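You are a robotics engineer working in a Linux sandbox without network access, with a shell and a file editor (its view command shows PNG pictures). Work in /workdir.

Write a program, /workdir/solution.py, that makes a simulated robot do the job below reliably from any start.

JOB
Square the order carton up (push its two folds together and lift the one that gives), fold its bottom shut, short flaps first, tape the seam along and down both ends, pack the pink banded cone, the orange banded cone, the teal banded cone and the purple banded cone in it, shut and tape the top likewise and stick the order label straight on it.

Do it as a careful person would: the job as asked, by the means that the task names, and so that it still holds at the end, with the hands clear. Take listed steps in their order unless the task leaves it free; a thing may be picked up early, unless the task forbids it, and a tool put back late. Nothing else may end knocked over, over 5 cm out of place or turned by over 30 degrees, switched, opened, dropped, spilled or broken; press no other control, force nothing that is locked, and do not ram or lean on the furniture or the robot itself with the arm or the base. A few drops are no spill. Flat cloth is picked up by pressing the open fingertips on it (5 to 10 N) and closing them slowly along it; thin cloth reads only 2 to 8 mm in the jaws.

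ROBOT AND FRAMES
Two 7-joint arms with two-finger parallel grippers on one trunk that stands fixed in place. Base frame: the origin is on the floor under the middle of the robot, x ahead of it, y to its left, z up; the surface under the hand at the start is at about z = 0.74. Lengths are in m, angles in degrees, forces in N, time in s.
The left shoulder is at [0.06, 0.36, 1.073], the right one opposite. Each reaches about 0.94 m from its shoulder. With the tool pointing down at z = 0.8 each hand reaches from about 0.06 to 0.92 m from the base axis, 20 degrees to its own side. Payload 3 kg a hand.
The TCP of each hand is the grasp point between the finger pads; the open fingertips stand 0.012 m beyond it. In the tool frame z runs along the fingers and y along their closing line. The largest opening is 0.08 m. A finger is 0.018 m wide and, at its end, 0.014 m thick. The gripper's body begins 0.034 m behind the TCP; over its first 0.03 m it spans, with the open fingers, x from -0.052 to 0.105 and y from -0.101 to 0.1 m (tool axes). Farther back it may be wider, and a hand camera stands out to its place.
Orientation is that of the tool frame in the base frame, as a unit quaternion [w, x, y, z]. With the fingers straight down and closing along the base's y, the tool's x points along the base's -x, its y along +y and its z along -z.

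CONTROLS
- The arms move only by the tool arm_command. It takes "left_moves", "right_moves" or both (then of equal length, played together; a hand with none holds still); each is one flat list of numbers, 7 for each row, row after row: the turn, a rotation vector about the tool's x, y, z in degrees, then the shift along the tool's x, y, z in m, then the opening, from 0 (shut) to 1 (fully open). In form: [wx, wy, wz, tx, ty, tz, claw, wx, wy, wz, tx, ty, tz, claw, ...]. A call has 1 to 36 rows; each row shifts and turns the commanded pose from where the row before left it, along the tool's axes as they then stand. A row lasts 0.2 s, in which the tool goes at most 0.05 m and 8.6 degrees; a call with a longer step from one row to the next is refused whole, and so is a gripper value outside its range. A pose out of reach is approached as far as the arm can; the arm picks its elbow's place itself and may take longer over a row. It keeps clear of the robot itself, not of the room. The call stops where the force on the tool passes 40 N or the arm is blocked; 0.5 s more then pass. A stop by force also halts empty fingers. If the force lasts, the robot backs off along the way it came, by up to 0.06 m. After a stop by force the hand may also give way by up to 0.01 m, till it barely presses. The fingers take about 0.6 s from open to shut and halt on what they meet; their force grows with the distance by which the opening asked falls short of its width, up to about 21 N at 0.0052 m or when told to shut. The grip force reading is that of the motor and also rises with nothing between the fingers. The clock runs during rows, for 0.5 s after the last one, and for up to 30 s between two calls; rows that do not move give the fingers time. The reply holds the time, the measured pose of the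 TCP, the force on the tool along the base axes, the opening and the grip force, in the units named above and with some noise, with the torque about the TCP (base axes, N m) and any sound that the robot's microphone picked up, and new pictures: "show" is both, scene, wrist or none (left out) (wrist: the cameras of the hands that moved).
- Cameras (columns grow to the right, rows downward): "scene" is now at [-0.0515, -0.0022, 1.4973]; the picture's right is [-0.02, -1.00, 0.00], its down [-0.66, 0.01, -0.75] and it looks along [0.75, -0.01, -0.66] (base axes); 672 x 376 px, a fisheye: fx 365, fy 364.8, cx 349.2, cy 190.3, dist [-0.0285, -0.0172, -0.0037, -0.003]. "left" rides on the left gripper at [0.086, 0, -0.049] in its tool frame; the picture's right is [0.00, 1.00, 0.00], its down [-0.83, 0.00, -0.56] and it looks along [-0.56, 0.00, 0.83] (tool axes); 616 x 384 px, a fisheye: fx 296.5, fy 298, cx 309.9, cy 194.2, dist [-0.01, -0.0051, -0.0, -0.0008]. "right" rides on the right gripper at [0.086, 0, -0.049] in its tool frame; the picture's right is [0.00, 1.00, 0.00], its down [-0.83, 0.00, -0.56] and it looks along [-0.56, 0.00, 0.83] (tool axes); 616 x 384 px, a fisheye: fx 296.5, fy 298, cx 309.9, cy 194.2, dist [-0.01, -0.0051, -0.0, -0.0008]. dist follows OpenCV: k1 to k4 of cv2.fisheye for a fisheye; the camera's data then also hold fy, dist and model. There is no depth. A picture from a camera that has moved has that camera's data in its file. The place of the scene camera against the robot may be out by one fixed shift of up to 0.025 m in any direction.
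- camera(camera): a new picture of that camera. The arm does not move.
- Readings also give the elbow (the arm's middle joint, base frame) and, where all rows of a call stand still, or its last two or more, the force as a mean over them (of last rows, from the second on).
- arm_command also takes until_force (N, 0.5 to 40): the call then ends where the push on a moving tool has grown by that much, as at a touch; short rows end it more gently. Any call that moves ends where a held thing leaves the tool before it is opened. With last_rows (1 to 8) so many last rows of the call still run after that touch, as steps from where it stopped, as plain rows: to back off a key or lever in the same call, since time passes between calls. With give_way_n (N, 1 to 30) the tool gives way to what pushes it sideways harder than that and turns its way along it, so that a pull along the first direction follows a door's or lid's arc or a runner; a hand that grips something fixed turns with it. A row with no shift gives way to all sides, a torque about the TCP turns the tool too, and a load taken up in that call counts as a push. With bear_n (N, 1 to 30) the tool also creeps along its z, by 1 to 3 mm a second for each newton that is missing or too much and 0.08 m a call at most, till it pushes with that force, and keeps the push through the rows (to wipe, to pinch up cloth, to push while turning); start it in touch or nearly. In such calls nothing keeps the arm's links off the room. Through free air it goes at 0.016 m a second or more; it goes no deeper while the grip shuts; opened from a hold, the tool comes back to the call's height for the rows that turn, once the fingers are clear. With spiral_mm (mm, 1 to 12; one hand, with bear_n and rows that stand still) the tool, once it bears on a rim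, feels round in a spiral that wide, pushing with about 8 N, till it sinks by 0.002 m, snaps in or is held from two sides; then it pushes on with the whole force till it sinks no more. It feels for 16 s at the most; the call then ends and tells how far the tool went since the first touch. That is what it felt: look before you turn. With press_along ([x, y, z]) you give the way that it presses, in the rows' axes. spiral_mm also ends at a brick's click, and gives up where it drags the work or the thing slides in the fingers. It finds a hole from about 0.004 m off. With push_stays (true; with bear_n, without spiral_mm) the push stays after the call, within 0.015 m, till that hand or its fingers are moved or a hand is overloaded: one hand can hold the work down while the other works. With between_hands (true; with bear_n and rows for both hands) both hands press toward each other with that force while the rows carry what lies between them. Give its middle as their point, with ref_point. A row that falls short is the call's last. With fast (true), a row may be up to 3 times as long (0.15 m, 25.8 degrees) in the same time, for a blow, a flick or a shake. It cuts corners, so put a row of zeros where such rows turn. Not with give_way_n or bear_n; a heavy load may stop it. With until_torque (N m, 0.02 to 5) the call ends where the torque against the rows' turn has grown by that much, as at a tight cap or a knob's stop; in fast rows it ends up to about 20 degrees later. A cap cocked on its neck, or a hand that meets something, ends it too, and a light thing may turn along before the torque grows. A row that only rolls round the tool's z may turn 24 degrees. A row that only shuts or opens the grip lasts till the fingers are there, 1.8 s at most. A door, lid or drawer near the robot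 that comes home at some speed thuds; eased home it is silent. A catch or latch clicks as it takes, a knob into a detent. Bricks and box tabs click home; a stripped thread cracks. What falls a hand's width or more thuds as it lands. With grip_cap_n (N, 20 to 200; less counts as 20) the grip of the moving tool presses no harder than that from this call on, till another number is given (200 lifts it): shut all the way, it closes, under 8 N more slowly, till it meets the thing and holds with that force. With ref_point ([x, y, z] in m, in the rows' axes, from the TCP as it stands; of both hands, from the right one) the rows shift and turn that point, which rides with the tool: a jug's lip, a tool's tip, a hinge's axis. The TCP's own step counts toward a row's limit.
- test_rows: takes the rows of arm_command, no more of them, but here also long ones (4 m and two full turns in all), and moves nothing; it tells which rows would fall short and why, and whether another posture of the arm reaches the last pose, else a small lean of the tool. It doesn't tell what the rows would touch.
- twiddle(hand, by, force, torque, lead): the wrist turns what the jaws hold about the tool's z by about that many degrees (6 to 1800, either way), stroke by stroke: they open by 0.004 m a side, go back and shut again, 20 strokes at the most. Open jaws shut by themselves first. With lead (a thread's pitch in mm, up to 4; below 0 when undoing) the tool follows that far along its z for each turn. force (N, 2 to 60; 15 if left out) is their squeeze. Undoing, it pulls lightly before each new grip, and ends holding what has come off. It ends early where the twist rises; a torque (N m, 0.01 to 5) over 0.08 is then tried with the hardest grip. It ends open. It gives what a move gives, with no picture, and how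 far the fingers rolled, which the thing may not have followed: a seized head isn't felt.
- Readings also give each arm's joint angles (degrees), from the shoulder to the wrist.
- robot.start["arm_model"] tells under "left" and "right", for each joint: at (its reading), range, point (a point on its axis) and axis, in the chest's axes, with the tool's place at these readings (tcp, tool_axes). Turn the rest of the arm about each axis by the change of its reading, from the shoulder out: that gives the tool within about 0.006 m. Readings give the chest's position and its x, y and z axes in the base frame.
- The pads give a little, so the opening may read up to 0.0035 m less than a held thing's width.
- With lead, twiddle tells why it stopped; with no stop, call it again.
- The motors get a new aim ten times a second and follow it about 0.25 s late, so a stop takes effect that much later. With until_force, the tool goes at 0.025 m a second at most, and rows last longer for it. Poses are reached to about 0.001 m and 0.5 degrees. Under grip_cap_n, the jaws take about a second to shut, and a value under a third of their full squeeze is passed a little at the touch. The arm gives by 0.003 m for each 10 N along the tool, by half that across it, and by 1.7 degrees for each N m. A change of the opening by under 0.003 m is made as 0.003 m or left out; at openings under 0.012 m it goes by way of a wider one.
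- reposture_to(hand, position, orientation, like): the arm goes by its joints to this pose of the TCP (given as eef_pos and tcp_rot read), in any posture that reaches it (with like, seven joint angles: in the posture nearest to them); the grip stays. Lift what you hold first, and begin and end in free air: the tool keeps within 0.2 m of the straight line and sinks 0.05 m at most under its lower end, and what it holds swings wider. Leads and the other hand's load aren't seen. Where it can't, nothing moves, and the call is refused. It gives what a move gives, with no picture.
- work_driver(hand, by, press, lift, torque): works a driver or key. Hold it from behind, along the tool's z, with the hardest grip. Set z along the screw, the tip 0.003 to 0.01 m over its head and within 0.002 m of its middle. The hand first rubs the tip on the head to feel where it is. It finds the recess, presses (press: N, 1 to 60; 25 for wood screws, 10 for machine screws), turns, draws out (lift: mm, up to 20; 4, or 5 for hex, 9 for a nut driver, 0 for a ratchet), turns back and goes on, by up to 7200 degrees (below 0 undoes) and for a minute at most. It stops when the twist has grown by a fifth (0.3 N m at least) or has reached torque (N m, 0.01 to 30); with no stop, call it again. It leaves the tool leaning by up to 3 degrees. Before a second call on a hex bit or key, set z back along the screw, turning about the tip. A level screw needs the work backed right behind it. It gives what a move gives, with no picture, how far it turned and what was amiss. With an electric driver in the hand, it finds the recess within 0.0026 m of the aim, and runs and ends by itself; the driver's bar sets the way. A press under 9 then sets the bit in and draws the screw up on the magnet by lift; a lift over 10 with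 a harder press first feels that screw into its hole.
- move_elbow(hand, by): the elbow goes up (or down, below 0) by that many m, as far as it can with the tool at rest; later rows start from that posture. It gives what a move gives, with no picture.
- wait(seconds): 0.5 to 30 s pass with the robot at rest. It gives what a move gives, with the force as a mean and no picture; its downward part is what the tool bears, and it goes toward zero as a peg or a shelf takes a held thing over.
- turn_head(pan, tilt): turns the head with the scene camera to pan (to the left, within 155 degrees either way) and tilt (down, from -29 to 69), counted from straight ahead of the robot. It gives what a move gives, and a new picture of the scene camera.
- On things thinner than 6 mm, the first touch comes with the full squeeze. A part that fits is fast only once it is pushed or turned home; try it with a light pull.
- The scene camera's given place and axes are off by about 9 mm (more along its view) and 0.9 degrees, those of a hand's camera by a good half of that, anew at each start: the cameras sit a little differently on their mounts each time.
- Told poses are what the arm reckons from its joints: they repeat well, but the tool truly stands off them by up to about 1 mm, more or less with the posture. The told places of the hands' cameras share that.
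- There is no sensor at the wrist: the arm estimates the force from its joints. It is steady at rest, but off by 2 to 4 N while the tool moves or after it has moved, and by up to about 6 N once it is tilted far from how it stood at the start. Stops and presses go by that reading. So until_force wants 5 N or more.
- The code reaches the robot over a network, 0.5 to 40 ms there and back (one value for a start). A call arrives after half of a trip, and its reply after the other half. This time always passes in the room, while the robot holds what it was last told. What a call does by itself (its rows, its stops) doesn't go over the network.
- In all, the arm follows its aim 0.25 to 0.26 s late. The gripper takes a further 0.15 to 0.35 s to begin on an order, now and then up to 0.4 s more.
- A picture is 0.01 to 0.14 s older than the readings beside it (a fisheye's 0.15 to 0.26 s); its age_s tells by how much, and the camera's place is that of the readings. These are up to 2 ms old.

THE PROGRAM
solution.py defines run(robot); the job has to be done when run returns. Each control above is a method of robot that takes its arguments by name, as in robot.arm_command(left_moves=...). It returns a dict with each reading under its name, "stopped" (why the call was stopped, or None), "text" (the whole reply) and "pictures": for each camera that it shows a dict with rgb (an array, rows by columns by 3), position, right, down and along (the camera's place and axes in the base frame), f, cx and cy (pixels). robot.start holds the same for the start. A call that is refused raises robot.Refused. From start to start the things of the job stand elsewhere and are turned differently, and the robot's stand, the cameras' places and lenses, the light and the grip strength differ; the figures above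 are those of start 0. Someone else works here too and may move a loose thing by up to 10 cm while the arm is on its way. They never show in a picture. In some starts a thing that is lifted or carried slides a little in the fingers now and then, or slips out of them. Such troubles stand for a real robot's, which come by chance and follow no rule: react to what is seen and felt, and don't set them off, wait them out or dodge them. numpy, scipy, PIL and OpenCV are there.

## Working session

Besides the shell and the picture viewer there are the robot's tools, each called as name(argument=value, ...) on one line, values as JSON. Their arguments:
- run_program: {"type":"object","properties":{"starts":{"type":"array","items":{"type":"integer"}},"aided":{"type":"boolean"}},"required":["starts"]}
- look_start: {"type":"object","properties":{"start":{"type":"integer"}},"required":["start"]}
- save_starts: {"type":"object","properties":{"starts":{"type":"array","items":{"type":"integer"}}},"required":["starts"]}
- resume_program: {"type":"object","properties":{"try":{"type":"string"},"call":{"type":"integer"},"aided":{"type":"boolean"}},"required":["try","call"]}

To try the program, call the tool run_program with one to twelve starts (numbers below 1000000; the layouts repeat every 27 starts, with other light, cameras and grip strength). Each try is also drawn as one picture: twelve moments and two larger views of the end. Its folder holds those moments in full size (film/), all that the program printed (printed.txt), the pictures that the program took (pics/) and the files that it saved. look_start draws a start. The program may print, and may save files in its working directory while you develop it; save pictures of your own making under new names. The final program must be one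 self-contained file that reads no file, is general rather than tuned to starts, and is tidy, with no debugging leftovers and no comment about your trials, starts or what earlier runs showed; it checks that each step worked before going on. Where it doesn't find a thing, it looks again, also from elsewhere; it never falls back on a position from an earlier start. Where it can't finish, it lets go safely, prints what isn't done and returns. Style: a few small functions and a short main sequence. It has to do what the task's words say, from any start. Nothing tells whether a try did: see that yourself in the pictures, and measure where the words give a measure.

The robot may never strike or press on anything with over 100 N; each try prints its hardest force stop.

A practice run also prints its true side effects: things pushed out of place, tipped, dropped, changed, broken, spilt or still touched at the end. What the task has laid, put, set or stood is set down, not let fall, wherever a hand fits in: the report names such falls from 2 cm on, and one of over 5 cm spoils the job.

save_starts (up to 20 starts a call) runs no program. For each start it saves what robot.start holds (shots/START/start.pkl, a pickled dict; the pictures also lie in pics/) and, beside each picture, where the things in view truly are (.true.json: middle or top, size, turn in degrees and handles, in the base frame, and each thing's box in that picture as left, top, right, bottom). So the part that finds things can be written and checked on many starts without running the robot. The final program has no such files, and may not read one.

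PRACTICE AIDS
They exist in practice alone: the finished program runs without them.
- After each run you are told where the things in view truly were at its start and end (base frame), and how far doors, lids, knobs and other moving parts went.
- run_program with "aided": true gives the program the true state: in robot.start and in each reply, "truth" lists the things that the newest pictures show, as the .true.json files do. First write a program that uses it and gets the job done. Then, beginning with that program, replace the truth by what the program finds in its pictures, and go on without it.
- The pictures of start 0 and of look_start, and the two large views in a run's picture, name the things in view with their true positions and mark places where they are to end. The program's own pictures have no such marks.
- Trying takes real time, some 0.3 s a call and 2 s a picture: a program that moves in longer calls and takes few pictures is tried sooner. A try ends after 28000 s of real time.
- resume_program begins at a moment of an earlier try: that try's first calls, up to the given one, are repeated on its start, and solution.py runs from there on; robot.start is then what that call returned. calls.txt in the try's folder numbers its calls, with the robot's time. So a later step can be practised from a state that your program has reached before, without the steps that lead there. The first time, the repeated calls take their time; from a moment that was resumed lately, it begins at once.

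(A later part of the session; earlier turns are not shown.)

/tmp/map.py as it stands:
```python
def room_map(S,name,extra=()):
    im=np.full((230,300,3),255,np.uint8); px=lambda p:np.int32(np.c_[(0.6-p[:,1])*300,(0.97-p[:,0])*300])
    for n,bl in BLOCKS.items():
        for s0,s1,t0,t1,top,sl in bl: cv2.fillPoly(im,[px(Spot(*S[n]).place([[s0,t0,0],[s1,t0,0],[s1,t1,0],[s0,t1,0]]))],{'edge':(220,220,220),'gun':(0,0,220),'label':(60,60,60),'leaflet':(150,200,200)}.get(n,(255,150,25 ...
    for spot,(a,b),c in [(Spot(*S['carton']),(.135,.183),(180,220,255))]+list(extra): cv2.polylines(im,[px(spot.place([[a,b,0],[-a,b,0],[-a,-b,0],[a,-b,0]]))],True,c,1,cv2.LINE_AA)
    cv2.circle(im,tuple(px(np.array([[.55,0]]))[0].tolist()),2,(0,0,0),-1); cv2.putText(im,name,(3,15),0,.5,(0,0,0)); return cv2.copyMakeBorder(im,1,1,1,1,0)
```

```bash
cd /workdir; cat src/e_steps.py
```

```text
# ---------------------------------------------------------------- the steps

BENCH = Spot(0.56, 0.06, 10)     # where both arms work best on the carton, if there is room


def must(condition, what):
    if not condition:
        raise Failed(what)


def attempts(what, count=3):
    """Tries to be left by a return or break once the step has worked."""
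    yield from range(count)
    raise Failed(what)


def lift_for(room, body, start, end):
    """How high a body must be carried from one spot to another."""
    tries = np.array([[*spot[:3], 0] for spot in between(start, end, 10)])
    return 0.025 if room.gaps(spread_out(body, tries), ["edge"]).min() > 0.012 else 0.092


def pick_cone(room, colour, height, choices, goal):
    """Takes a cone by its yarn, with the choice of the tool's axes that suits best, and lifts it."""
    bot, start = room.bot, room.spots[colour]
    axes = min(choices, key=lambda axes: room.tightness((start.at(z=height), axes), colour))
    bot.fly({"right": [(start.at(z=0.19), axes), (start.at(z=height), axes), (goal.at(z=0.2), axes)]}, claw=0.85)
    spot = room.approach(colour, "right", lambda spot: (spot.at(z=0.14), axes))
    if not spot.near(start, 0.03, 180):
        return pick_cone(room, colour, height, choices, goal)
    lift_cone(bot, (spot.at(z=height), axes))
    return axes


def lift_cone(bot, pose):
    if not (bot.move({"right": pose}, until_force=7) and 0.025 < bot.grip("right", 0) < 0.045
            and bot.shift({"right": Z * 0.115}) and bot.opening("right") > 0.025):
        bot.grip("right", 0.85)
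        raise Failed("the cone could not be taken")


def put_cone(bot, pose, claw, height):
    """Carries the held cone at that height over its place and lowers it there."""
    over = raised(pose, height)
    up = raised(bot.aim["right"], over[0][2] - bot.aim["right"][0][2])
    bot.move({"right": [up, over]})
    must(bot.opening("right") > 0.025, "the cone was lost on the way")
    if bot.move({"right": raised(pose, 0.045)}):
        bot.move({"right": raised(pose, -0.001)}, until_force=6)
    held = bot.opening("right") > 0.025
    bot.grip("right", claw)
    bot.shift({"right": Z * height})
    must(held, "the cone was lost on the way")


def free_places(room):
    """Bare places on the table's right end, apart from each other."""
    grid, places = level_grid(TABLE, 0.01, (room.spots["edge"].x, 0.85), (-0.8, -0.3)), []
    bare = np.nan_to_num([picture.sample(grid, "wood") for picture in room.pictures]).max(0)
    free = (ndimage.distance_transform_edt(np.pad(blur(bare, 1) > 0.5, 1))[1:-1, 1:-1] > 5) & (grid[..., 1] < -0.46)
    for point in sorted(grid[free], key=lambda point: np.linalg.norm((point[:2] - (0.52, -0.47)) * (1, 1.5))):
        others = places + [room.spots[colour] for colour in CONES if colour in room.spots]
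        if not any(other.near(Spot(*point[:2]), 0.105, 180) for other in others):
            places.append(Spot(*point[:2]))
    return places


def recover_cone(room, colour):
    """Finds a cone that was lost. If it lies on its side, takes it aslant and stands it up on a free place."""
    bot, hold = room.bot, (vec(0.0225, 0, 0.018), slanted(-X, 50, Z))
    for _ in attempts("the %s cone could not be stood up again" % colour, 4):
        spot = room.search(colour, 0)
        fit = locate(room.overhead(spot, 0.38), fallen_shape(colour), spot, (0.08, 0.08, 180))
        if fit.cover < 0.75:
            return
        ends = [place.shifted(turn=turn) for place in free_places(room)[:6] for turn in (0, -30, 30, -60, 60)]
        upright = Z * 0.07, rot(Y, -95) @ hold[1]
        end = min(ends, key=lambda end: room.tightness(end.pose(upright), colour))
        with suppress(Failed):
            bot.fly(fit.spot.paths({"right": [raised(hold, 0.2), hold]}), claw=0.85)
            bot.move({"right": fit.spot.pose(raised(hold, 0.05))})
            lift_cone(bot, fit.spot.pose(hold))
            bot.fly(end.paths({"right": [raised(upright, 0.2), upright]}))
            put_cone(bot, end.pose(upright), 0.85, 0.14)
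            room.spots[colour] = end._replace(yaw=0)
            return


def cone_attempts(room, colour, what):
    """Tries at a step with a cone, which is looked for anew after each one that fails."""
    for attempt in attempts("the %s cone could not be %s" % (colour, what), 5):
        if attempt:
            recover_cone(room, colour)
        yield


def clear_bench(room):
    """Stands the cones aside, out of the way of the work on the carton."""
    choices = [rot(Z, turn) @ frame(-Z, -X) for turn in (0, 30, -30, 60, -60, 90, -90)]
    choices += [rot(Z, turn) @ slanted(X, 62, -X) for turn in (25, 0, 50)] + [slanted(-X, 68, -X)]
    places, colours = free_places(room), [colour for colour in CONES if room.spots[colour].y > -0.46]
    must(len(places) >= len(colours), "there is no room to stand the cones aside")
    for colour, place in zip(sorted(colours, key=lambda colour: room.spots[colour].x + room.spots[colour].y), places):
        for _ in cone_attempts(room, colour, "stood aside"):
            with suppress(Failed):
                axes = pick_cone(room, colour, 0.075, choices, place)
                put_cone(room.bot, (place.at(z=0.075), axes), 0.85, 0.12)
                room.spots[colour] = place
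                break


def slide_flat(room):
    """Slides the flat carton, under both hands' fingertips, to where its folds can be reached."""
    bot = room.bot
    for attempt in attempts("the flat carton could not be slid into the open", 6):
        spot = room.look("carton", SEARCH["carton"][0]).spot
        goal, cost = room.plan(OPENING, spot)
        if cost(spot) < cost(goal) + 0.15 + 0.05 * attempt ** 2:
            return
        way = room.route(np.vstack([FLAT, lattice([-0.05], (-0.15, 0.15), -0.05)]), spot, goal)
        bot.fly(joined(spot.paths(drag_paths(0.1)), goal.paths(drag_paths(0))), claw=0)
        if bot.move(spot.paths(drag_paths(0)), step=0.03) and all(bot.press({hand: -Z}, 8, 2500, 0.02) for hand in SIDE):
            pressed = {hand: [(spot.local(bot.aim[hand][0]), path[0][1])] for hand, path in drag_paths(0).items()}
            bot.move(joined(*[place.paths(pressed) for place in way]), step=0.012, turn=3)
            room.spots["carton"] = goal


def open_out(room):
    """Pushes the flat carton's folds together and lifts the right one, easing the push as the carton opens."""
    bot, angle = room.bot, 2
    for attempt in attempts("the carton would not open", 5):
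        if angle < 8:
            slide_flat(room)
        spot = room.spots["carton"]
        ready, touch = spot.paths(fold_paths(angle, 0.01)), spot.paths(fold_paths(angle, 0))
        bot.fly(joined(above(ready, 0.12), ready, spot.paths(fold_paths(85, 0))), claw=1)
        bot.move(above(ready, 0.008), step=0.03)
        if bot.move(ready, step=0.001) and bot.move(touch, step=0.004) and \
                bot.press({"left": -spot.t, "right": spot.t}, np.interp(angle, (4, 15), (28 + 2 * attempt, 12)), 2900, 0.03):
            pressed = (bot.aim["right"][0] - touch["right"][0][0]) @ spot.t
            arc = [spot.paths(fold_paths(a, np.interp(a - angle, (6, 23), (-pressed, -0.007))))
                   for a in angle + (86 - angle) * np.linspace(0, 1, 25) ** 1.5]
            if bot.move(joined(*arc[:9]), step=0.002) and bot.move(joined(*arc[9:]), step=0.005):
                bot.move({"right": spot.paths(fold_paths(55, 0.012))["right"]}, step=0.008)
        bot.shift({hand: (spot.t * side + Z) * 0.02 for hand, side in SIDE.items()}, step=0.006)
        angle = room.look("carton", lying_shape, (2, 60)).angle
        if angle > 19:
            return


def swing_up(room, goal):
    """Takes the opened carton by a bottom flap and stands it at the goal; False if it wasn't held all the way."""
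    bot, spot, angle = room.bot, room.spots["carton"], room.angle
    hand = "right" if spot.yaw < 40 * spot.y else "left"
    path = [spot.pose(pinch_pose(angle, SIDE[hand], *off)) for off in ((0.05, 0.09), (0.05, 0), (0, 0))]
    swing = [spot.pose(pose) for pose in stand_path(angle, SIDE[hand])]
    hanging = spot.shifted(-0.04 + 0.076 * sin(angle), 0.076 - 0.076 * cos(angle), 90)
    hold = hanging.local(swing[-1][0]) - Z * 0.015, rot(Z, -hanging.yaw) @ swing[-1][1]
    way, lift = [hanging] + between(hanging, goal, 3), lift_for(room, footprint(corners(angle, 0)), hanging, goal)
    bot.fly({hand: path + swing[::3] + [place.pose(hold) for place in way[1:]]}, claw=0.6)
    if not (bot.move({hand: path}, until_force=10) and 0.0015 < bot.grip(hand, 0) < 0.016):
        bot.move({hand: path[::-1]}, claw=0.6)
        return False
    bot.move({hand: swing}, step=0.03)
    if bot.opening(hand) > 0.0015:
        bot.move({hand: [place.pose(raised(hold, lift)) for place in way]}, step=0.03, turn=5)
    held = bot.opening(hand) > 0.0015
    if held:
        bot.move({hand: goal.pose(raised(hold, -0.002))}, until_force=6)
    bot.grip(hand, 0.5)
    bot.shift({hand: Z * 0.06})
    return held


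def stand_up(room):
    """Stands the opened carton bottom up where it is to be squared."""
    wish = room.plan(sealing(INVERTED), BENCH)[0]
    place = room.plan(squaring(), Spot(wish.x, wish.y, -25))[0]
    for _ in attempts("the opened carton could not be stood up"):
        goal = place.shifted(turn=SQUARING_TURN + 90 - diagonal(room.angle)[1])
        if not swing_up(room, goal):
            with suppress(Failed):
                room.look("carton", lying_shape, (10, 60), reach=0.2)
                continue
        room.spots["carton"] = goal
        return


def square_up(room):
    """Presses the standing carton's first folds together, past square, till it stays square by itself."""
    bot, past = room.bot, 138
    for attempt in attempts("the carton would not stay square", 5):
        spot, angle = room.look("carton", tube_shape(INVERTED), (20, 120))[:2]
        if angle > 83:
            return
        past += (88 - angle) * (attempt > 0)
        start = spot.shifted(turn=diagonal(angle)[1] - 90)
        end = room.plan(squaring(), Spot(start.x, start.y, -25))[0]
        ready = pair(raised(corner_pose(angle, 0.04), 0.14), corner_pose(angle, 0.04))
        bot.fly(joined(start.paths(ready), end.paths(pair(corner_pose(125)))), claw=0)
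        bot.move(start.paths(ready))
        bot.move(start.paths(pair(corner_pose(angle, 0.005))), step=0.015)
        bot.move(start.paths(pair(corner_pose(70))), step=0.005)
        bot.move(start.paths(pair(corner_pose(120))), step=0.008)
        bot.move(joined(*[place.paths(pair(corner_pose(120))) for place in between(start, end, 4)]), step=0.02, turn=4)
        bot.move(end.paths(pair(corner_pose(past))), step=0.005)
        bot.move(end.paths(pair(corner_pose(80, 0.01), corner_pose(80, 0.04))), step=0.01)
        room.spots["carton"] = end.shifted(turn=90 - diagonal(90)[1])


def take_between(room, height, way, **lean):
    """Clasps the carton by its long walls and takes it along the way; False if it could not be clasped."""
    bot, spot = room.bot, room.spots["carton"]
    ready = spot.paths(joined(clasp(0.32, 0.04, **lean), clasp(height, 0.022, **lean)))
    bot.fly(joined(ready, {hand: path[::3] for hand, path in way.items()}), claw=1)
    clasped = bot.move(ready) and bot.move(spot.paths(clasp(height, -0.009, **lean)), step=0.005) and \
        (bot.lag("left") - bot.lag("right")) @ spot.t > 0.008
    if clasped:
        bot.move(way, step=0.02, turn=6)
    return clasped


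def unclasp(room):
    apart = unit((room.bot.aim["left"][0] - room.bot.aim["right"][0]) * [1, 1, 0])
    room.bot.shift({hand: 0.03 * side * apart for hand, side in SIDE.items()}, step=0.006)


def flip(room, goal):
    """Lifts the carton between both hands, turns it over and sets it down at the goal; False if it could not be clasped."""
    spot, height = room.spots["carton"], 0.117
    way = [place.paths(clasp(height + 0.1, -0.009, 15 * n - 180)) for n, place in enumerate([spot] + between(spot, goal, 12))]
    clasped = take_between(room, height, joined(*way, goal.paths(clasp(INVERTED - height + 0.025, -0.009))), roll=-180)
    if clasped:
        room.bot.move(goal.paths(clasp(INVERTED - height - 0.003, -0.009)), until_force=7)
        room.spots["carton"] = goal
    unclasp(room)
    return clasped


def shove(room, goal):
    """Slides the shut carton to the goal between both hands."""
    way = [place.paths(clasp(0.095, -0.005, dip=45)) for place in room.route(BOX, room.spots["carton"], goal)]
    if take_between(room, 0.095, joined(*way), dip=45):
        room.spots["carton"] = goal
    unclasp(room)


def carry(room, goal, top):
    """Takes the open carton by a long flap and sets it down at the goal."""
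    bot, spot = room.bot, room.spots["carton"]
    hold, lift = (vec(0, -0.077, top + 0.057), frame(-Z, -X)), lift_for(room, BOX, spot, goal)
    bot.fly({"right": [spot.pose(raised(hold, 0.07)), goal.pose(hold)]}, claw=0.7)
    if bot.move({"right": spot.pose(hold)}, until_force=7) and 0.0015 < bot.grip("right", 0) < 0.007:
        bot.move({"right": [place.pose(raised(hold, lift)) for place in [spot] + between(spot, goal, 4)]}, step=0.02, turn=4)
        bot.move({"right": goal.pose(hold)}, until_force=6)
        room.spots["carton"] = goal
    bot.grip("right", 0.5)


def bring(room, need, shape, mover, wish=BENCH):
    """Finds the carton and, unless it stands well enough, has mover(goal) take it to where the need is met."""
    for _ in attempts("the carton could not be brought to a good place", 4):
        spot = room.look("carton", shape, (-10, 90)).spot
        goal, cost = room.plan(need, wish)
        if cost(spot) < cost(goal) + 0.15:
            return spot
        mover(goal)
```

```bash
cd /workdir; cat src/f_seal.py src/g_main.py src/t1.py
```

```text
PLACES = (0.02, 0.048), (-0.02, 0.016), (0.02, -0.016), (-0.02, -0.048)    # of the cones in the carton


def flap_angle(room, top, out, **options):
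    """Finds the carton and how far its short or long upper flaps are folded inward."""
    return room.look("carton", flaps_shape(top, out), (-80, 110), **options).angle


def fold_short(room, top):
    """Folds the short flaps so far in that they stay level."""
    bot = room.bot
    for attempt in attempts("the short flaps would not stay folded", 4):
        angle, spot = flap_angle(room, top, X), room.spots["carton"]
        if angle > 85.5:
            return
        ready, most = short_pose(top, angle, 1, 0.012), 174 + 3 * attempt
        fold = [short_pose(top, a, 1) for a in [*np.linspace(angle, most, 15), most, most, most, 140, 120, 90]]
        bot.fly(spot.paths(pair(raised(ready, 0.035), ready, *fold[::4])), claw=1)
        if bot.move(spot.paths(pair(ready)), until_force=10):
            bot.move(spot.paths(pair(*fold, raised(fold[-1], 0.1))), step=0.02)


def fold_long(room, top, angle):
    """Shuts the long flaps and leaves the right hand holding both of them down; False if something was in the way."""
    bot, spot = room.bot, room.spots["carton"]
    point, axes = long_pose(top, angle, 1, 0.015)
    fold = [long_pose(top, a, 1) for a in np.linspace(angle, 90, 12)] + [long_pose(top, 90, 1, -0.004)]
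    across = [pin_pose(top, *place, 30, 0.002) for place in ((0, -0.039, 90), (0.045, -0.02, 100), (0.045, 0, 115))]
    bot.fly(spot.paths(joined(pair((point - 0.09 * axes[:, 2] + Z * 0.04, axes), *fold[::4]), {"right": across})), claw=1)
    if not (bot.move(spot.paths(pair((point, axes))), step=0.03) and bot.move(spot.paths(pair(*fold)), step=0.02)):
        return False
    bot.move(spot.paths({"left": [pin_pose(top, 0, 0.043, -90, 38, -0.008)], "right": across[:1]}), step=0.01)
    bot.move(spot.paths({"right": across[1:]}), step=0.01, turn=4)
    bot.move({"right": spot.pose(pin_pose(top, 0.045, 0, 115, 30, -0.011))}, step=0.005)
    bot.pinning = "right"
    bot.move(spot.paths({"left": [pin_pose(top, 0, t, -90, 38, up) for t, up in ((0.06, 0.03), (0.15, 0.12))]}))
    return True


def take_gun(room):
    bot, hover = room.bot, handle_pose(0.22, 0.09)
    for _ in attempts("the tape gun could not be taken"):
        bot.fly(room.spots["gun"].paths({"left": [hover, handle_pose()]}), claw=0.8)
        spot = room.approach("gun", "left", lambda spot: spot.pose(hover))
        bot.move({"left": spot.pose(handle_pose(0.05))})
        if bot.move({"left": spot.pose(handle_pose())}, until_force=8) and 0.018 < bot.grip("left", 0) < 0.026:
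            bot.move({"left": spot.pose(handle_pose(0.1))}, step=0.02)
            if bot.move({"left": spot.pose(handle_pose(0.3))}) and bot.opening("left") > 0.018:
                return
        bot.grip("left", 0.8)


def gun_slip(bot):
    """How far the gun has slid and drooped in the left hand, as the camera there sees its roll of tape."""
    picture, (point, axes) = bot.picture("left"), bot.pose("left")

    def score(tries, size):
        turns = Rotation.from_euler("y", tries[:, 2:3], degrees=True).as_matrix() @ axes.T
        hubs, width = HUB + tries[:, None, :3] * [1, 1, 0], 0.0002 + 0.006 * size
        band, beside = (point + np.hstack([ring(hubs, 0.038 + way, 72), ring(hubs, 0.0535 - way, 72)]) @ turns
                        for way in (width, -width))
        step = np.linalg.norm(picture.sample(band) - picture.sample(beside), axis=-1)
        marks = step / (step + 0.3) + picture.sample(band, "tape")
        return np.nansum(marks, 1) / (np.isfinite(marks).sum(1) + 5)

    best = anneal(score, vec(-0.03, -0.004, -5, 0), vec(0.03, 0.004, 35, 0), 2000)
    must(bot.opening("left") > 0.018 and score(best[None], 0.3)[0] > 0.8, "the tape gun is not in the hand")
    return {"slide": best[0], "droop": best[2]}


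def put_gun(room):
    """Lays the gun back in its place, first picking it up again if it was lost."""
    bot, spot, ahead = room.bot, room.spots["gun"], 0
    for _ in attempts("the tape gun could not be put back"):
        if bot.opening("left") < 0.018:
            room.search("gun", 180)
            take_gun(room)
        room.spots["gun"] = spot
        bot.fly(spot.paths({"left": [handle_pose(0.3), handle_pose()]}))
        with suppress(Failed):
            ahead = -gun_slip(bot)["slide"]
        bot.move({"left": spot.pose(handle_pose(0.11, ahead))})
        bot.move({"left": spot.pose(handle_pose(0.001, ahead))}, step=0.01)
        if bot.opening("left") > 0.018:
            bot.grip("left", 0.8)
            bot.shift({"left": Z * 0.1})
            return


class Taping:
    """The tape gun in the left hand at the carton's upper seam."""

    def __init__(self, room, top):
        self.bot, self.spot, self.top = room.bot, room.spots["carton"], top
        self.grasp, self.shut, self.pry = gun_slip(self.bot), self.bot.opening("left"), 0

    def roll(self, *places, step=0.005, turn=8):
        poses = [self.spot.pose(roller_pose(self.top, *place, **self.grasp, pry=self.pry)) for place in places]
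        self.bot.heard = ""
        must(self.bot.move({"left": poses}, step=step, turn=turn) and self.bot.opening("left") > 0.018, "the tape run broke off")
        return self.bot.heard

    def along_wall(self, way, places, effort):
        """Twists the roller onto an end wall, a little harder wherever the tape is not heard to go on."""
        self.pry = (3.5 + effort) * way
        for place in places:
            for _ in range(3):
                if "rip" in self.roll(place):
                    break
                self.pry += 1.5 * way

    def onto_top(self):
        """Takes the roller over the near corner and finds the height at which it bears on the flaps."""
        self.roll((-0.12, 0.008, -3), (-0.117, 0.019, -3))
        self.pry = (self.bot.opening("left") - self.shut) / PRYING
        self.roll((-0.099, 0.019, -3))
        must(self.bot.press({"left": -Z}, 7.9, 2850, 0.022), "the roller found no carton")
        sunk = self.bot.aim["left"][0][2] - self.spot.z - roller_pose(self.top, 0, 0.01, -3, **self.grasp)[0][2]
        self.spot, self.pry = self.spot.shifted(z=sunk), (self.bot.opening("left") - self.shut) / PRYING


def run_tape(room, top, effort):
    """Rolls tape up the near wall, along the seam and down the far wall, and cuts it by tipping the gun."""
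    bot, spot = room.bot, room.spots["carton"]
    way_in = (-0.02, 0.06, 0, 0.16), (-0.06, 0.04, 0, 0.04), (-0.135, 0.03, -3), (-0.135, -0.05, -3)
    side_pin = [spot.pose(pin_pose(top, 0, -0.058, 90, 38, up)) for up in (0.02, -0.011)]
    bot.fly(spot.paths({"left": [roller_pose(top, *place) for place in (*way_in, (0, 0.01, 15), FAR_END[-1])]}))
    gun = Taping(room, top)
    gun.roll(*way_in, step=0.045)
    gun.along_wall(1, NEAR_END, effort)
    gun.onto_top()
    gun.roll((-0.075, 0.01, 5))
    bot.move({"right": [raised(bot.aim["right"], 0.025), side_pin[0]]})
    bot.move({"right": side_pin[1]}, step=0.01)
    gun.roll((0, 0.01, 12), (0.104, 0.009, 25), step=0.008)
    gun.roll((0.118, 0.014, 35), (0.129, 0.008, 47), (0.129, -0.012, 58))
    gun.along_wall(-1, FAR_END, effort)
    any("snap" in gun.roll((0.121, -0.05, lean), turn=3) for lean in (40, 35, 30))
    gun.roll((0.145, -0.05, 40))
    gun.roll((0.145, 0.05, 25), (0.02, 0.08, 0, 0.16), step=0.02)


def taped(room, pictures, points):
    """Whether the pictures show tape at all these points of the carton."""
    seen = np.nan_to_num([picture.sample(room.spots["carton"].place(points), "tape") for picture in pictures])
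    return seen.max(0).mean() > 0.85


def tape_on_top(room, top):
    return taped(room, room.pictures, lattice(np.linspace(-0.095, 0.095, 12), (-0.006, 0.006), top + 0.002))


def tape_down_end(room, top, end):
    """Whether the tape runs down the far (end 1) or near (-1) wall; its gloss can hide it from one side."""
    spot, pictures = room.spots["carton"], []
    leg = [vec(0.109 * end, t, top - depth) for t in (-0.006, 0.006) for depth in (0.012, 0.03, 0.048)]
    for s, t, up in ((0.195, 0.01, 0.03), (0.21, 0.06, 0.1), (0.18, -0.01, 0.01)):
        view = spot.pose((vec(s * end, t, top + up), frame(-Z, Y)))
        room.bot.fly({"left": [raised(view, 0.1), view]}, claw=0)
        room.bot.move({"left": view})
        pictures.append(room.bot.picture("left"))
        if taped(room, pictures, leg):
            return True
    return False


def seal(room, top):
    """Shuts and tapes the carton's upper end, short flaps first."""
    bot, begun = room.bot, False
    for attempt in attempts("the seam could not be taped", 4):
        angle = 40 if begun else flap_angle(room, top, Y)
        if angle < 30:
            fold_short(room, top)
        if fold_long(room, top, angle) and (begun or flap_angle(room, top, Y, hands=["left"], reach=0.03) > 70):
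            take_gun(room)
            with suppress(Failed):
                run_tape(room, top, 4 * attempt)
            bot.pinning, begun = None, True
            put_gun(room)
            room.look("carton", shut_shape(top))
            if tape_on_top(room, top) and all(tape_down_end(room, top, end) for end in (-1, 1)):
                return
        bot.pinning = None


def turn_over(room):
    """Turns the carton bottom down and takes it to a place where its top can be sealed."""
    wish = room.plan(sealing(UPRIGHT), room.spots["carton"])[0]
    for _ in attempts("the carton could not be turned over"):
        if flip(room, room.plan(FLIPPING, wish)[0]):
            break
        room.look("carton", shut_shape(INVERTED))
    bring(room, sealing(UPRIGHT), flaps_shape(UPRIGHT, Y), lambda goal: carry(room, goal, UPRIGHT), room.spots["carton"])


def splay(room):
    """Bends the top flaps outward, out of the packing hand's way."""
    bot, spot = room.bot, room.spots["carton"]
    for pose, most, rest in ((long_pose, -105, -50), (short_pose, -60, -20)):
        ready = pose(UPRIGHT, 0, -1, 0.008)
        bend = [pose(UPRIGHT, angle, -1) for angle in [*range(0, most - 1, -15), most + 20, rest]]
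        bot.fly(spot.paths(pair(raised(ready, 0.07), *bend[::3])), claw=1)
        bot.move(spot.paths(pair(ready, *bend, raised(bend[-1], 0.08))), step=0.02)
    must(flap_angle(room, UPRIGHT, Y) < -35, "the top flaps would not stay open")


def pack(room, colour, place):
    """Stands a cone at that place (s, t) in the carton, and looks whether it is in."""
    spot, (axes, pose) = room.spots["carton"], packing_poses(*place)
    inside = spot.place(lattice(np.linspace(-0.1, 0.1, 51), np.linspace(-0.07, 0.07, 36), UPRIGHT))
    for _ in cone_attempts(room, colour, "packed"):
        with suppress(Failed):
            pick_cone(room, colour, 0.086, [rot(Z, spot.yaw) @ axes], spot)
            put_cone(room.bot, spot.pose(pose), 0.56, 0.21)
        if min(np.nansum(picture.sample(inside, colour)) for picture in room.overhead(spot, 0.45)) > 12:
            del room.spots[colour]
            return


def take_label(room):
    """Peels the label off its feeder by the end that stands proud."""
    bot, end = room.bot, vec(-0.053, 0, 0.082)
    for _ in attempts("the label could not be taken"):
        path = [label_pose(end + off, 35) for off in (Z * 0.1 - X * 0.06, -X * 0.05, 0)]
        bot.fly(joined(room.spots["label"].paths({"right": path}), room.spots["carton"].paths({"right": lay_path()})), claw=0.4)
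        spot = room.approach("label", "right", lambda spot: spot.pose(path[0]))
        bot.move({"right": spot.pose(path[1])})
        bot.move({"right": spot.pose(path[2])}, step=0.01)
        bot.grip("right", 0)
        bot.move({"right": [spot.pose(label_pose(end + (s, 0, z), 35)) for s, z in ((-0.01, 0.01), (-0.03, 0.05))]}, step=0.005)
        bot.move({"right": spot.pose(label_pose(end + (-0.05, 0, 0.19), 35))}, step=0.01)
        if bot.opening("right") > 0.0002:
            return


def stick_label(room):
    """Rolls the label down on the carton's top, beside the tape, and presses it on."""
    bot = room.bot
    room.spots["lane"] = room.spots["label"]
    spot = bring(room, LABELLING, shut_shape(UPRIGHT), lambda goal: shove(room, goal), room.spots["carton"])
    take_label(room)
    lay = lay_path()
    bot.move(spot.paths({"right": [raised(lay[0], 0.07), raised(lay[0], 0.02)]}), step=0.02, turn=4)
    bot.move(spot.paths({"right": lay}), step=0.005)
    bot.grip("right", 0.2)
    away = [label_pose(vec(s, -0.037, UPRIGHT + z), dip) for s, z, dip in ((-0.055, 0.036, 52), (-0.075, 0.042, 55), (-0.09, 0.062, 55))]
    bot.move(spot.paths({"right": away}), step=0.005)
    taps = [spot.pose(tip_pose(vec(s, -0.037, UPRIGHT + 0.004), frame(-Z, -Y))) for s in (0.04, 0, -0.04)]
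    bot.move({"right": [spot.pose(raised(away[-1], 0.04)), raised(taps[0], 0.06)]}, claw=0)
    for tap in taps:
        bot.move({"right": [raised(bot.aim["right"], 0.02), raised(tap, 0.015), tap]}, step=0.01)
        bot.press({"right": -Z}, 10, 3300, 0.012)
    room.spots["label"] = spot.shifted(0, -0.037)
    stuck = room.look("label", stuck_shape).spot
    must(stuck.near(room.spots["carton"].shifted(0, -0.037), 0.03, 6), "the label is not straight")


# ---------------------------------------------------------------- the job

def begin_bottom(room):
    """The short flaps keep the carton square while it is taken to where it can be taped."""
    fold_short(room, INVERTED)
    bring(room, sealing(INVERTED), flaps_shape(INVERTED, Y), lambda goal: carry(room, goal, INVERTED))


def pack_all(room):
    for colour, place in zip(CONES, PLACES):
        pack(room, colour, place)


def let_go(room):
    """Lays the gun down if it is in the hand, opens both hands and takes them up."""
    bot = room.bot
    bot.pinning = None
    with suppress(Failed):
        if bot.claw["left"] == 0 and bot.opening("left") > 0.018:
            put_gun(room)
    bot.shift(dict.fromkeys(SIDE, 0 * Z), claw=0.6)
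    bot.clear()


STEPS = (("find the things", Room.find_all),
         ("stand the cones aside", clear_bench),
         ("open the carton out", open_out),
         ("stand it up", stand_up),
         ("square it", square_up),
         ("fold the short bottom flaps", begin_bottom),
         ("shut and tape the bottom", lambda room: seal(room, INVERTED)),
         ("turn the carton over", turn_over),
         ("open its top wide", splay),
         ("pack the cones", pack_all),
         ("shut and tape the top", lambda room: seal(room, UPRIGHT)),
         ("stick the label on", stick_label))


def run(robot):
    room = Room(Bot(robot))
    for number, (_, step) in enumerate(STEPS):
        try:
            step(room)
        except (Failed, robot.Refused) as trouble:
            print("Stopped: %s. Not done: %s." % (trouble, ", ".join(name for name, _ in STEPS[number:])))
            break
    let_go(room)
KEYS = 'find bench open stand square short bottom flip splay pack top label'.split()
STEPS = [(k, f) for k, (_, f) in zip(KEYS, STEPS)] + [('end', let_go)]
def run(robot): dev_run(robot, STEPS)
```

```bash
cd /workdir; cat src/dbg.py; cat /tmp/ed.py /tmp/lg.sh /tmp/ev.sh /tmp/show.py /tmp/tp.py /tmp/res.sh /tmp/drys.sh /tmp/lib.py; ls; ls tries 2>/dev/null | tail -20
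```

```text
# ---- debugging
import pickle, sys, time, os, traceback
np.set_printoptions(precision=4, suppress=True, linewidth=220)
TRUTH = {}; SEEN = {}; LOG = open('log.txt', 'w'); NPIC = [0]; NCALL = [0]
def log(*a): print(*a, file=LOG, flush=True)
def where(k=2):
    f = sys._getframe(k); names = []
    while f and f.f_code.co_name != 'run':
        if f.f_code.co_name not in ('call', 'dcall', 'move', 'shift', 'dmove', '<lambda>', '<listcomp>', '<dictcomp>', 'dev_run', 'dlocate', 'dplan', 'grip', '<genexpr>'): names.append(f.f_code.co_name)
        f = f.f_back
    return '/'.join(names[::-1][-2:])
_move, _call, _picture, _locate, _plan = Bot.move, Bot.call, Bot.picture, locate, Room.plan
fmt = lambda s: '%.0f,%.0f,%.1f' % (s[0] * 1000, s[1] * 1000, s[2])
def note(rep):
    for t in rep.get('truth') or []:
        if isinstance(t, dict): TRUTH[t['name']] = t
def dcall(self, control, **a):
    NCALL[0] += 1
    try: r = _call(self, control, **a)
    except Exception as e: log('REFUSED', where(), control, str(e)[:150]); raise
    for l in self.reply['text'].split('\n'):
        if 'out of reach' in l: log('  SHORT', where(), l[:6], l[l.find('row'):][:110])
    if control == 'reposture_to' and (self.reply['stopped'] or np.abs(np.subtract(a['like'], self.reply[a['hand'] + '_joint angles'])).max() > 25):
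        log('  swing', a['hand'], np.round(a['like']), 'got', np.round(self.reply[a['hand'] + '_joint angles']), self.reply['stopped'] or '')
    return r
def dmove(self, paths, *a, **k):
    r = _move(self, paths, *a, **k); rep = self.reply; w = where(); s = '[%d %.0f] %s' % (NCALL[0], rep['clock'], w); bad = not r
    for h, path in paths.items():
        q, Q = path[-1] if isinstance(path, list) else path; p, R = self.pose(h)
        ang = np.degrees(np.linalg.norm(Rotation.from_matrix(R.T @ Q).as_rotvec()))
        s += ' | %s %s e%s a%.0f F%s o%.0f' % (h[0], ','.join('%.0f' % v for v in p * 1000), ','.join('%.0f' % v for v in (p - q) * 1000), ang, ','.join('%.0f' % v for v in self.force(h)), self.opening(h) * 1000)
        if ('run_tape' in w or 'roll' in w) and h == 'left': s += ' T%.2f O%.1f' % (vec(*rep['left_torque']) @ R[:, 2], self.opening(h) * 1000)
        if ang > 4 or np.linalg.norm(p - q) > .015: s += ' !q' + ','.join('%.0f' % v for v in rep[h + '_joint angles']); bad = True
    heard = [l[:60] for l in rep['text'].split('\n') if l.startswith('heard')]
    if bad or heard or not ('fly' in w or 'clear' in w.split('/')[-1:] or 'survey' in w): log(s.replace('-0,', '0,').replace('-0 ', '0 '), ('STOP ' + rep['stopped'][:70]) if rep['stopped'] else '', *heard)
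    return r
def dpicture(self, hand):
    self.call('wait', seconds=0.5); NCALL[0] += 1
    rep = self.robot.camera(camera=hand); data = rep['pictures'][hand]; TRUTH.clear(); note(rep); NPIC[0] += 1
    for n, t in TRUTH.items():
        if n in ('order label', 'label feeder', 'red tape gun') or 'banded cone' in n:
            v = vec(*t['centre'], t.get('yaw', 0) / 1000 * ('cone' not in n), t.get('tilt', 0) / 1000) * 1000
            if n in SEEN and np.abs(v - SEEN[n]).max() > 4 and not (n == 'red tape gun' and self.opening('left') < .03): log('  MOVED', where(), n, np.round(SEEN[n]), np.round(v))
            if not (n == 'red tape gun' and self.opening('left') < .03): SEEN[n] = v
    pickle.dump(dict(data=data, mount=self.mount[hand], white=self.white[hand], truth=dict(TRUTH), hand=hand), open('p%03d_%s_%s.pkl' % (NPIC[0], where().replace('/', '.'), hand), 'wb'))
    p = Picture(data, self.mount[hand], self.white[hand]); p.truth = dict(TRUTH); p.n = NPIC[0]; return p
def true_carton(T):
    P = {k: np.array(t['centre'] if 'wall' in n else t['pivot']) for k in ('left', 'right', 'front', 'back') for n, t in T.items() if n.startswith('order carton ' + k) and ('flap' in n or 'centre' in t)}
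    A = [unit(t['axis']) for n, t in T.items() if 'flap' in n and n.split()[2] in ('front', 'back')]
    C = [(P[a] + P[b]) / 2 for a, b in (('left', 'right'), ('front', 'back')) if a in P and b in P]
    return fmt([*C[-1][:2], (np.degrees(np.arctan2(A[0][1], A[0][0])) + 60) % 180 - 60]) if C and A else '?'
def dlocate(pictures, shape, guess, spread, angles=(0, 0)):
    f = _locate(pictures, shape, guess, spread, angles); T = {}
    for p in pictures: T.update(getattr(p, 'truth', {}))
    w = where(); c = 'carton' if any('card' == k for k in shape(0).patches) else ''
    log('  fit', w, [getattr(p, 'n', 0) for p in pictures if hasattr(p, 'n')], *shape(0).patches, fmt(f.spot), 'a%.0f c%.2f s%.2f' % f[1:], 'guess', fmt(guess), *(['true', true_carton(T), ' '.join('%s=%.0f' % (''.join(x[0] for x in n[13:].split()), t['now']) for n, t in sorted(T.items()) if 'now' in t and abs(t['now']) > 1.5)] if c and T else []))
    if hasattr(pictures[0], 'n'): pickle.dump(dict(pics=[p.n for p in pictures], lines=[f.spot.place(l) for l in shape(f.angle).lines], fit=(tuple(f.spot), *f[1:]), guess=tuple(guess), spread=spread, angles=angles, shape=(shape.__qualname__.split('.')[0], {k: c.cell_contents for k, c in zip(shape.__code__.co_freevars, shape.__closure__ or ()) if k in ('top', 'out')})), open('f%03d.pkl' % pictures[-1].n, 'wb'))
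    return f
def dplan(self, *a):
    s, c = _plan(self, *a); log('  plan', where(), fmt(s), 'cost %.2f here %.2f' % (c(s), c(self.spots['carton']))); return s, c
Bot.move, Bot.call, Bot.picture, locate, Room.plan = dmove, dcall, dpicture, dlocate, dplan
_slip = gun_slip
def gun_slip(bot):
    r = _slip(bot); log('  slip %.1f mm %.1f deg grip %.1f' % (r['slide'] * 1000, r['droop'], bot.reply['left_finger_force'])); return r
_taped = taped
def taped(room, pictures, points):
    r = _taped(room, pictures, points); P = room.spots['carton'].place(points)
    log('  taped', where(), [p.n for p in pictures], r, ''.join('%d' % min(9, v * 10) for v in np.nan_to_num([p.sample(P, 'tape') for p in pictures]).max(0)))
    pickle.dump((pictures[0].n, tuple(room.spots['carton']), points), open('tape%03d.pkl' % pictures[0].n, 'wb')); return r
_attempts = attempts; ONCE = []
def attempts(what, count=3):
    for k in _attempts(what, count):
        if k: log('AGAIN', what)
        if k and any(w in what for w in ONCE): raise Failed('debug stop')
        yield k
def dev_run(robot, steps, resume=None):
    """steps: list of (name, fn(room)); resume: (run folder, step name)"""
    if resume:
        st = pickle.load(open('/workdir/runs/%s/st_%s.pkl' % resume, 'rb')); start = dict(robot.start)
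        robot.start.update({k: v for k, v in pickle.load(open('/workdir/shots/0/start.pkl', 'rb')).items() if k not in start})
    bot = Bot(robot); room = Room(bot)
    if resume:
        bot.aim, bot.claw, bot.mount, bot.white, NCALL[0], NPIC[0] = st['bot']; room.spots = {k: Spot(*v) for k, v in st['spots'].items()}; room.__dict__.update(st['more'])
        steps = steps[[n for n, _ in steps].index(resume[1]):]
    for name, fn in steps:
        pickle.dump(dict(bot=(bot.aim, bot.claw, bot.mount, bot.white, NCALL[0], NPIC[0]), spots={k: tuple(v) for k, v in room.spots.items()}, more={k: v for k, v in room.__dict__.items() if k in ('angle',)}), open('st_%s.pkl' % name, 'wb'))
        log('=====', name, 'after call', NCALL[0])
        try: fn(room)
        except Exception as e: log(traceback.format_exc()[-500:]); print('FAILED', name, repr(e)[:100]); return
def ed(f,*pairs):
    s=open('/workdir/src/'+f).read()
    for a,b in zip(pairs[::2],pairs[1::2]):
        assert s.count(a)==1,(s.count(a),a)
        s=s.replace(a,b)
    open('/workdir/src/'+f,'w').write(s)
def redef(f,name,new):
    import re
    s=open('/workdir/src/'+f).read(); m=re.search(r'^( *)def %s\(.*\n(?:(?:\1 .*)?\n)*'%name,s,re.M); assert m,name
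    tail=m.group(0)[len(m.group(0).rstrip('\n')):]
    open('/workdir/src/'+f,'w').write(s[:m.start()]+new.strip('\n')+tail+s[m.end():])
#!/bin/bash
# lg.sh run [from-step] [lines]
f=$(ls -d /workdir/runs/$1*|head -1)/log.txt; sed -n "/===== ${2:-}/,\$p" $f | sed -E 's/^\[([0-9]+) [0-9]+\]/\1/; s/ a0 / /g; s/ o80//g; s/e-?[01],-?[01],-?[01] //g; s/ guess [^ ]+//; s/stopped in //; s/ +$//; s/^([0-9]+) [a-z_]+\/(fold_|run_t|take_|put_|pick_|transp)/\1 \2/' | cut -c1-170 | head -${3:-80}
#!/bin/bash
# ev.sh run [from]: only the events
/tmp/lg.sh $1 "${2:-}" 2000 | grep -E "=====|AGAIN|STOP|!q|REFUSED|swing|SHORT|MOVED.*(label|gun)|Failed|Error|slip|${3:-zzz}" | grep -vE "put_cone.*changed by|stand_up.*changed by" | cut -c1-${W:-150}
# usage: show.py run fitnumber [scale]  -> v/a.png
exec(open('/tmp/lib.py').read())
run=glob.glob('runs/%s*'%sys.argv[1])[0]; k=float(os.environ.get('K',1.3)); ims=[]
for n in sys.argv[2:]:
    f='%s/f%03d.pkl'%(run,int(n)); F=pickle.load(open(f,'rb')) if os.path.exists(f) else dict(pics=[int(n)],lines=[])
    for m in F['pics'][-2:]:
        p=loadp(glob.glob('%s/p%03d_*'%(run,m))[0]); im=cv2.resize(bgr(p.data['rgb']),None,fx=k,fy=k,interpolation=cv2.INTER_CUBIC)
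        for l in F['lines']: cv2.polylines(im,[np.int32(((p.pixels(l)+.5)*k-.5)*16)],False,(0,255,0),1,cv2.LINE_AA,4)
        ims.append(im[:int(320*k)])
if len(ims)%2 and len(ims)>1: ims.append(0*ims[0])
cv2.imwrite('v/a.png',np.vstack([np.hstack(ims[i:i+2]) for i in range(0,len(ims),2)]))
exec(open('/tmp/lib.py').read())
run=glob.glob('runs/'+sys.argv[1]+'*')[0]; ims=[]
k,spot,pts=pickle.load(open(run+'/tape%03d.pkl'%int(sys.argv[2]),'rb'))
for n in sys.argv[2:]:
    p=loadp(glob.glob(run+'/p%03d_*'%int(n))[0]); im=np.array(p.data['rgb']).copy(); U=p.pixels(Spot(*spot).place(pts))
    for u in U: cv2.circle(im,tuple(int(v) for v in u),1,(0,255,0),-1)
    c=U.mean(0).astype(int); ims.append(cv2.resize(np.pad(im,((100,100),(100,100),(0,0)))[c[1]:c[1]+200,c[0]:c[0]+200],None,fx=1.8,fy=1.8))
cv2.imwrite('v/a.png',np.hstack(ims)[...,::-1])
#!/bin/bash
# usage: res.sh steps-file run step   -> builds solution.py for a resume, prints the call number
cd /workdir; sed "s/dev_run(robot, STEPS)/dev_run(robot, STEPS, ('$2', '$3'))/" $1 > /tmp/t_res.py; ./mk.sh src/[a-z]_*.py src/dbg.py /tmp/t_res.py; grep "===== $3" runs/$2/log.txt
cd /workdir; (python3 /tmp/dry.py src/t1.py $(seq 0 13) > /tmp/d1.txt 2>&1 ) & python3 /tmp/dry.py src/t1.py $(seq 14 26) > /tmp/d2.txt 2>&1; wait
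cat /tmp/d1.txt /tmp/d2.txt | sed 's/seal\/fold_short l gap:label 3;\? \?//' | grep -v '^ *$' | cut -c1-330 | awk '/^[0-9]/{k=$1; r=""; for(i=1;i<=NF;i++) if($i=="[route" && $(i+2)+0<8) r=r" route "$(i+2); if($0~/FAILED/) print; if(r!="") print k, r; next}{print k, $0}'
import pickle, glob, sys, time, os
os.chdir('/workdir'); sys.path.append('/workdir')
for f in sorted(glob.glob('/workdir/src/[a-z]_*.py')): exec(compile(open(f).read(), f, 'exec'))
np.set_printoptions(precision=4, suppress=True, linewidth=200)
from mont import mont

def loadp(f, b=None):
    d = pickle.load(open(f, 'rb')); h = d['hand']; p = Picture(d['data'], d['mount'] if b is None else b.mount[h], d.get('white', 0) if b is None else b.white[h]); p.truth = d['truth']; p.hand = h; return p
class Fake:
    def __init__(s): s.mount = {h: np.zeros(6) for h in SIDE}; s.white = {}
def bgr(a): return np.ascontiguousarray(np.clip(np.nan_to_num(a), 0, 255).astype(np.uint8)[..., ::-1])
def draw(p, items, k=1):
    im = cv2.resize(bgr(p.data['rgb']), None, fx=k, fy=k, interpolation=cv2.INTER_CUBIC)
    for shape, spot in items:
        for l in shape.lines: cv2.polylines(im, [np.int32(((p.pixels(spot.place(l)) + .5) * k - .5) * 16)], False, (0, 255, 0), 1, cv2.LINE_AA, 4)
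    return im
__pycache__
cam.py
dev
last.sh
mk.sh
mont.py
pics
runs
shots
solution.py
src
start0
tab.py
truth0.pkl
v
```

```bash
cd /workdir; cat /tmp/dry.py; cat /tmp/m9.py; cat /tmp/p1.py | cut -c1-300 | head -40
```

```text
# dry run: kinematics and clearances only
__name__='x'; exec(open('/tmp/p1.py').read()); exec(open('/tmp/map.py').read())
def where():
    f=sys._getframe(2); n=[]
    while f and f.f_code.co_name!='<module>': n.append(f.f_code.co_name); f=f.f_back
    return '/'.join([x for x in n[::-1] if x not in('<lambda>','shift','grip','s_open')][-2:])
class Rob:
    Refused=KeyError
    start=ST
class DB(Bot):
    def __init__(s):
        Bot.__init__(s,Rob); s.q={h:vec(*ST[h+'_joint angles']) for h in SIDE}; s.W={}
    def note(s,k,v):
        s.W[k]=max(s.W.get(k,-1e9),v)
    def call(s,c,**a):
        if c=='reposture_to': s.q[a['hand']]=vec(*a['like'])
        return True
    def pose(s,h): return s.aim[h] if hasattr(s,'q') else Bot.pose(s,h)
    def move(s,paths,step=.045,turn=8,claw=None,**o):
        paths={h:p if isinstance(p,list) else [p] for h,p in paths.items()}; w=where(); s.prev=getattr(s,'last',''); s.last=s.prev if 'clear' in w[-5:] else w; w+='<'+s.prev if 'clear' in w[-5:] else ''
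        for h,rows in s.rows(paths,.04,12).items():
            for _,pose in rows:
                s.q[h],e=s.arms[h].inverse(pose,s.q[h])
                if e>.008: s.note(w+' '+h[0]+' reach',e*1000)
                wo=['edge','lane']+(list(CONES) if 'cone' in w else [])+(['gun'] if 'gun' in w else [])+(['label'] if 'take_label' in w else []); G=s.room.gaps(pose[0]+HAND@pose[1].T,wo); g=G.min(); nm=[n for n,bl in BLOCKS.items() if n in s.room.spots and n not in wo for _ in bl][G.argmin()]
                if g<.006: s.note(w+' '+h[0]+' gap:'+nm,-g*1000)
            s.aim[h]=rows[-1][1]
        return True
    def press(s,*a,**k): return True
    heard=property(lambda s:'rip snap',lambda s,v:0)
    def opening(s,h): return {"lift_cone":.033,"swing_up":.003,"pick_cone":.033,'put_cone':.033,'stand_up':.003,'carry':.003,'let_go':0}.get(where().split('/')[-1],.022)
    def lag(s,h): return Y*SIDE[h]*.008
    def picture(s,h): return None
def dlook(s,name,shape,angles=(90,90),**k):
    s.n=getattr(s,'n',0)+(angles==(20,120)); s.pictures=[]; w=sys._getframe(2).f_code.co_name; w2=sys._getframe(1).f_code.co_name; s.k=getattr(s,'k',0)+(w=='fold_short'); top=sys._getframe(1).f_locals.get('top')
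    s.angle={(2,60):23,(20,120):21 if s.n==1 else 89}.get(angles,{'splay':-53,'fold_short':(0 if top==INVERTED else -25) if s.k in(1,4) else 90,'seal':0 if top==INVERTED else -53}.get(w,90)); return Fit(s.spots[name],90 if 'reach' in k else s.angle,1,1)
Room.overhead=lambda s,spot,h:[type("P",(),dict(sample=lambda *a:np.ones(99)))()]
def dappr(s,name,hand,hover,shape=None): s.bot.move({hand:hover(s.spots[name])}); return s.spots[name]
Room.look,Room.approach=dlook,dappr
_plan=Room.plan
def dplan(s,*a):
    r=_plan(s,*a); s.out.append('%s(%.1f)'%(fmt(r[0]),r[1](r[0]))); return r
Room.plan=dplan
_route=Room.route
def droute(s,body,a,b):
    w=_route(s,body,a,b); G=s.gaps(spread_out(body,np.array(w)),['lane']); s.out.append('[route %.0f %.0f]'%(G[0].min()*1000,G[1:].min()*1000)); return w
Room.route=droute
tape_on_top=lambda room,top:sys._getframe(1).f_code.co_name=='seal'
taped=lambda *a:True
gun_slip=lambda b:dict(slide=0,droop=14)
free_places=lambda room:[Spot(x,y) for y in (-.48,-.59) for x in (.58,.69)]
exec(open(sys.argv[1]).read())
for k in (sys.argv[2:] or range(27)):
    bot=DB(); room=Room(bot); bot.room=room; room.out=[]; room.first=None; room.spots={n:Spot(*v) for n,v in R[str(k)].items()}
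    try:
        for n,fn in STEPS[1:]: fn(room)
    except Failed as e: room.out.append('FAILED %s'%e)
    print(k,*dict.fromkeys(room.out),'\n     ','; '.join('%s %.0f'%(k,v*(-1 if 'gap' in k else 1)) for k,v in bot.W.items()),flush=True)
__name__='x'; exec(open('/tmp/p1.py').read())
class Rob: start=ST
def mk(k):
    room=Room(Bot(Rob)); room.spots={n:Spot(*v) for n,v in R[str(k)].items()}; return room
def brk(room,need,s):
    T=vec(*s[:3],0)[None]; nm=[n for n,bl in BLOCKS.items() if n in room.spots and n not in CONES for _ in bl]; out=[]
    for tag,b in (('body',need.body),*((h,swept({h:p})) for h,p in need.paths.items())):
        G=room.gaps(spread_out(b,T),CONES)[:,0]; out+=['%s/%s %.0f'%(tag,n,g*1000) for n,g in zip(nm,G) if g<.012]
    return ', '.join(out)+' strain %.2f'%room.strain(T,need.paths)[0]
if len(sys.argv)>1:
  for k in range(27):
    room=mk(k); s,c=room.plan(OPENING,room.spots['carton']); 
    if c(s)>.45: print(k,fmt(room.spots['carton']),'->',fmt(s),'%.2f'%c(s),brk(room,OPENING,s))
exec(open('/tmp/lib.py').read())
ST=pickle.load(open('shots/0/start.pkl','rb')); B=pickle.load(open('/tmp/mounts.pkl','rb'))
if not os.path.exists('/tmp/rooms.pkl'):
    R={}
    for d in sorted(B):
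        b=Fake(); b.__dict__=B[d]; P=[loadp(f,b) for f in sorted(glob.glob(d+'/p0*.pkl'))]
        R[d[14:]]={n:tuple(locate(P,*s).spot) for n,s in SEARCH.items()}
    pickle.dump(R,open('/tmp/rooms.pkl','wb'))
R=pickle.load(open('/tmp/rooms.pkl','rb'))
b=Fake(); b.arms={h:Arm(ST,h) for h in SIDE}
def ik(paths):
    o=''
    for h,path in paths.items():
        q=vec(*b.arms[h].posture(path)); E=0; m=99
        for p in path:
            q,e=b.arms[h].inverse(p,q); E=max(E,e); m=min(m,(q-b.arms[h].limits[:,0]).min(),(b.arms[h].limits[:,1]-q).min())
        o+=' %s e%.0f m%.0f'%(h[0],E*1000,m)
    return o
fmt=lambda s:'%.0f,%.0f,%.0f'%(s[0]*1000,s[1]*1000,s[2])
if __name__=='__main__':
  for n,S in R.items():
    room=Room(b); room.spots={k:Spot(*v) for k,v in S.items()}; print(n,*[k+' '+fmt(room.spots[k]) for k in ('edge','leaflet','gun','label','carton')])
    def do(name,needs,wish,turn=25):
        t=time.time(); s,c=room.plan(*needs,wish,turn); g=room.gaps(s.place(np.vstack([needs[1],swept(needs[0])])),CONES)
        print('    %-6s'%name,fmt(s),'cost %.2f'%c,np.round(g*1000).astype(int),'%.0fs'%(time.time()-t)); return s
    o=do('open',OPEN_NEEDS,room.spots['carton'],60); w=do('sealB',seal_needs(INVERTED),(.56,.06,12),12); do('square',SQUARE_NEEDS,(w.x,w.y,-10),20)
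    f=do('flip',FLIP_NEEDS,w,20); do('sealT',seal_needs(UPRIGHT),(f.x,f.y,12),12)
```

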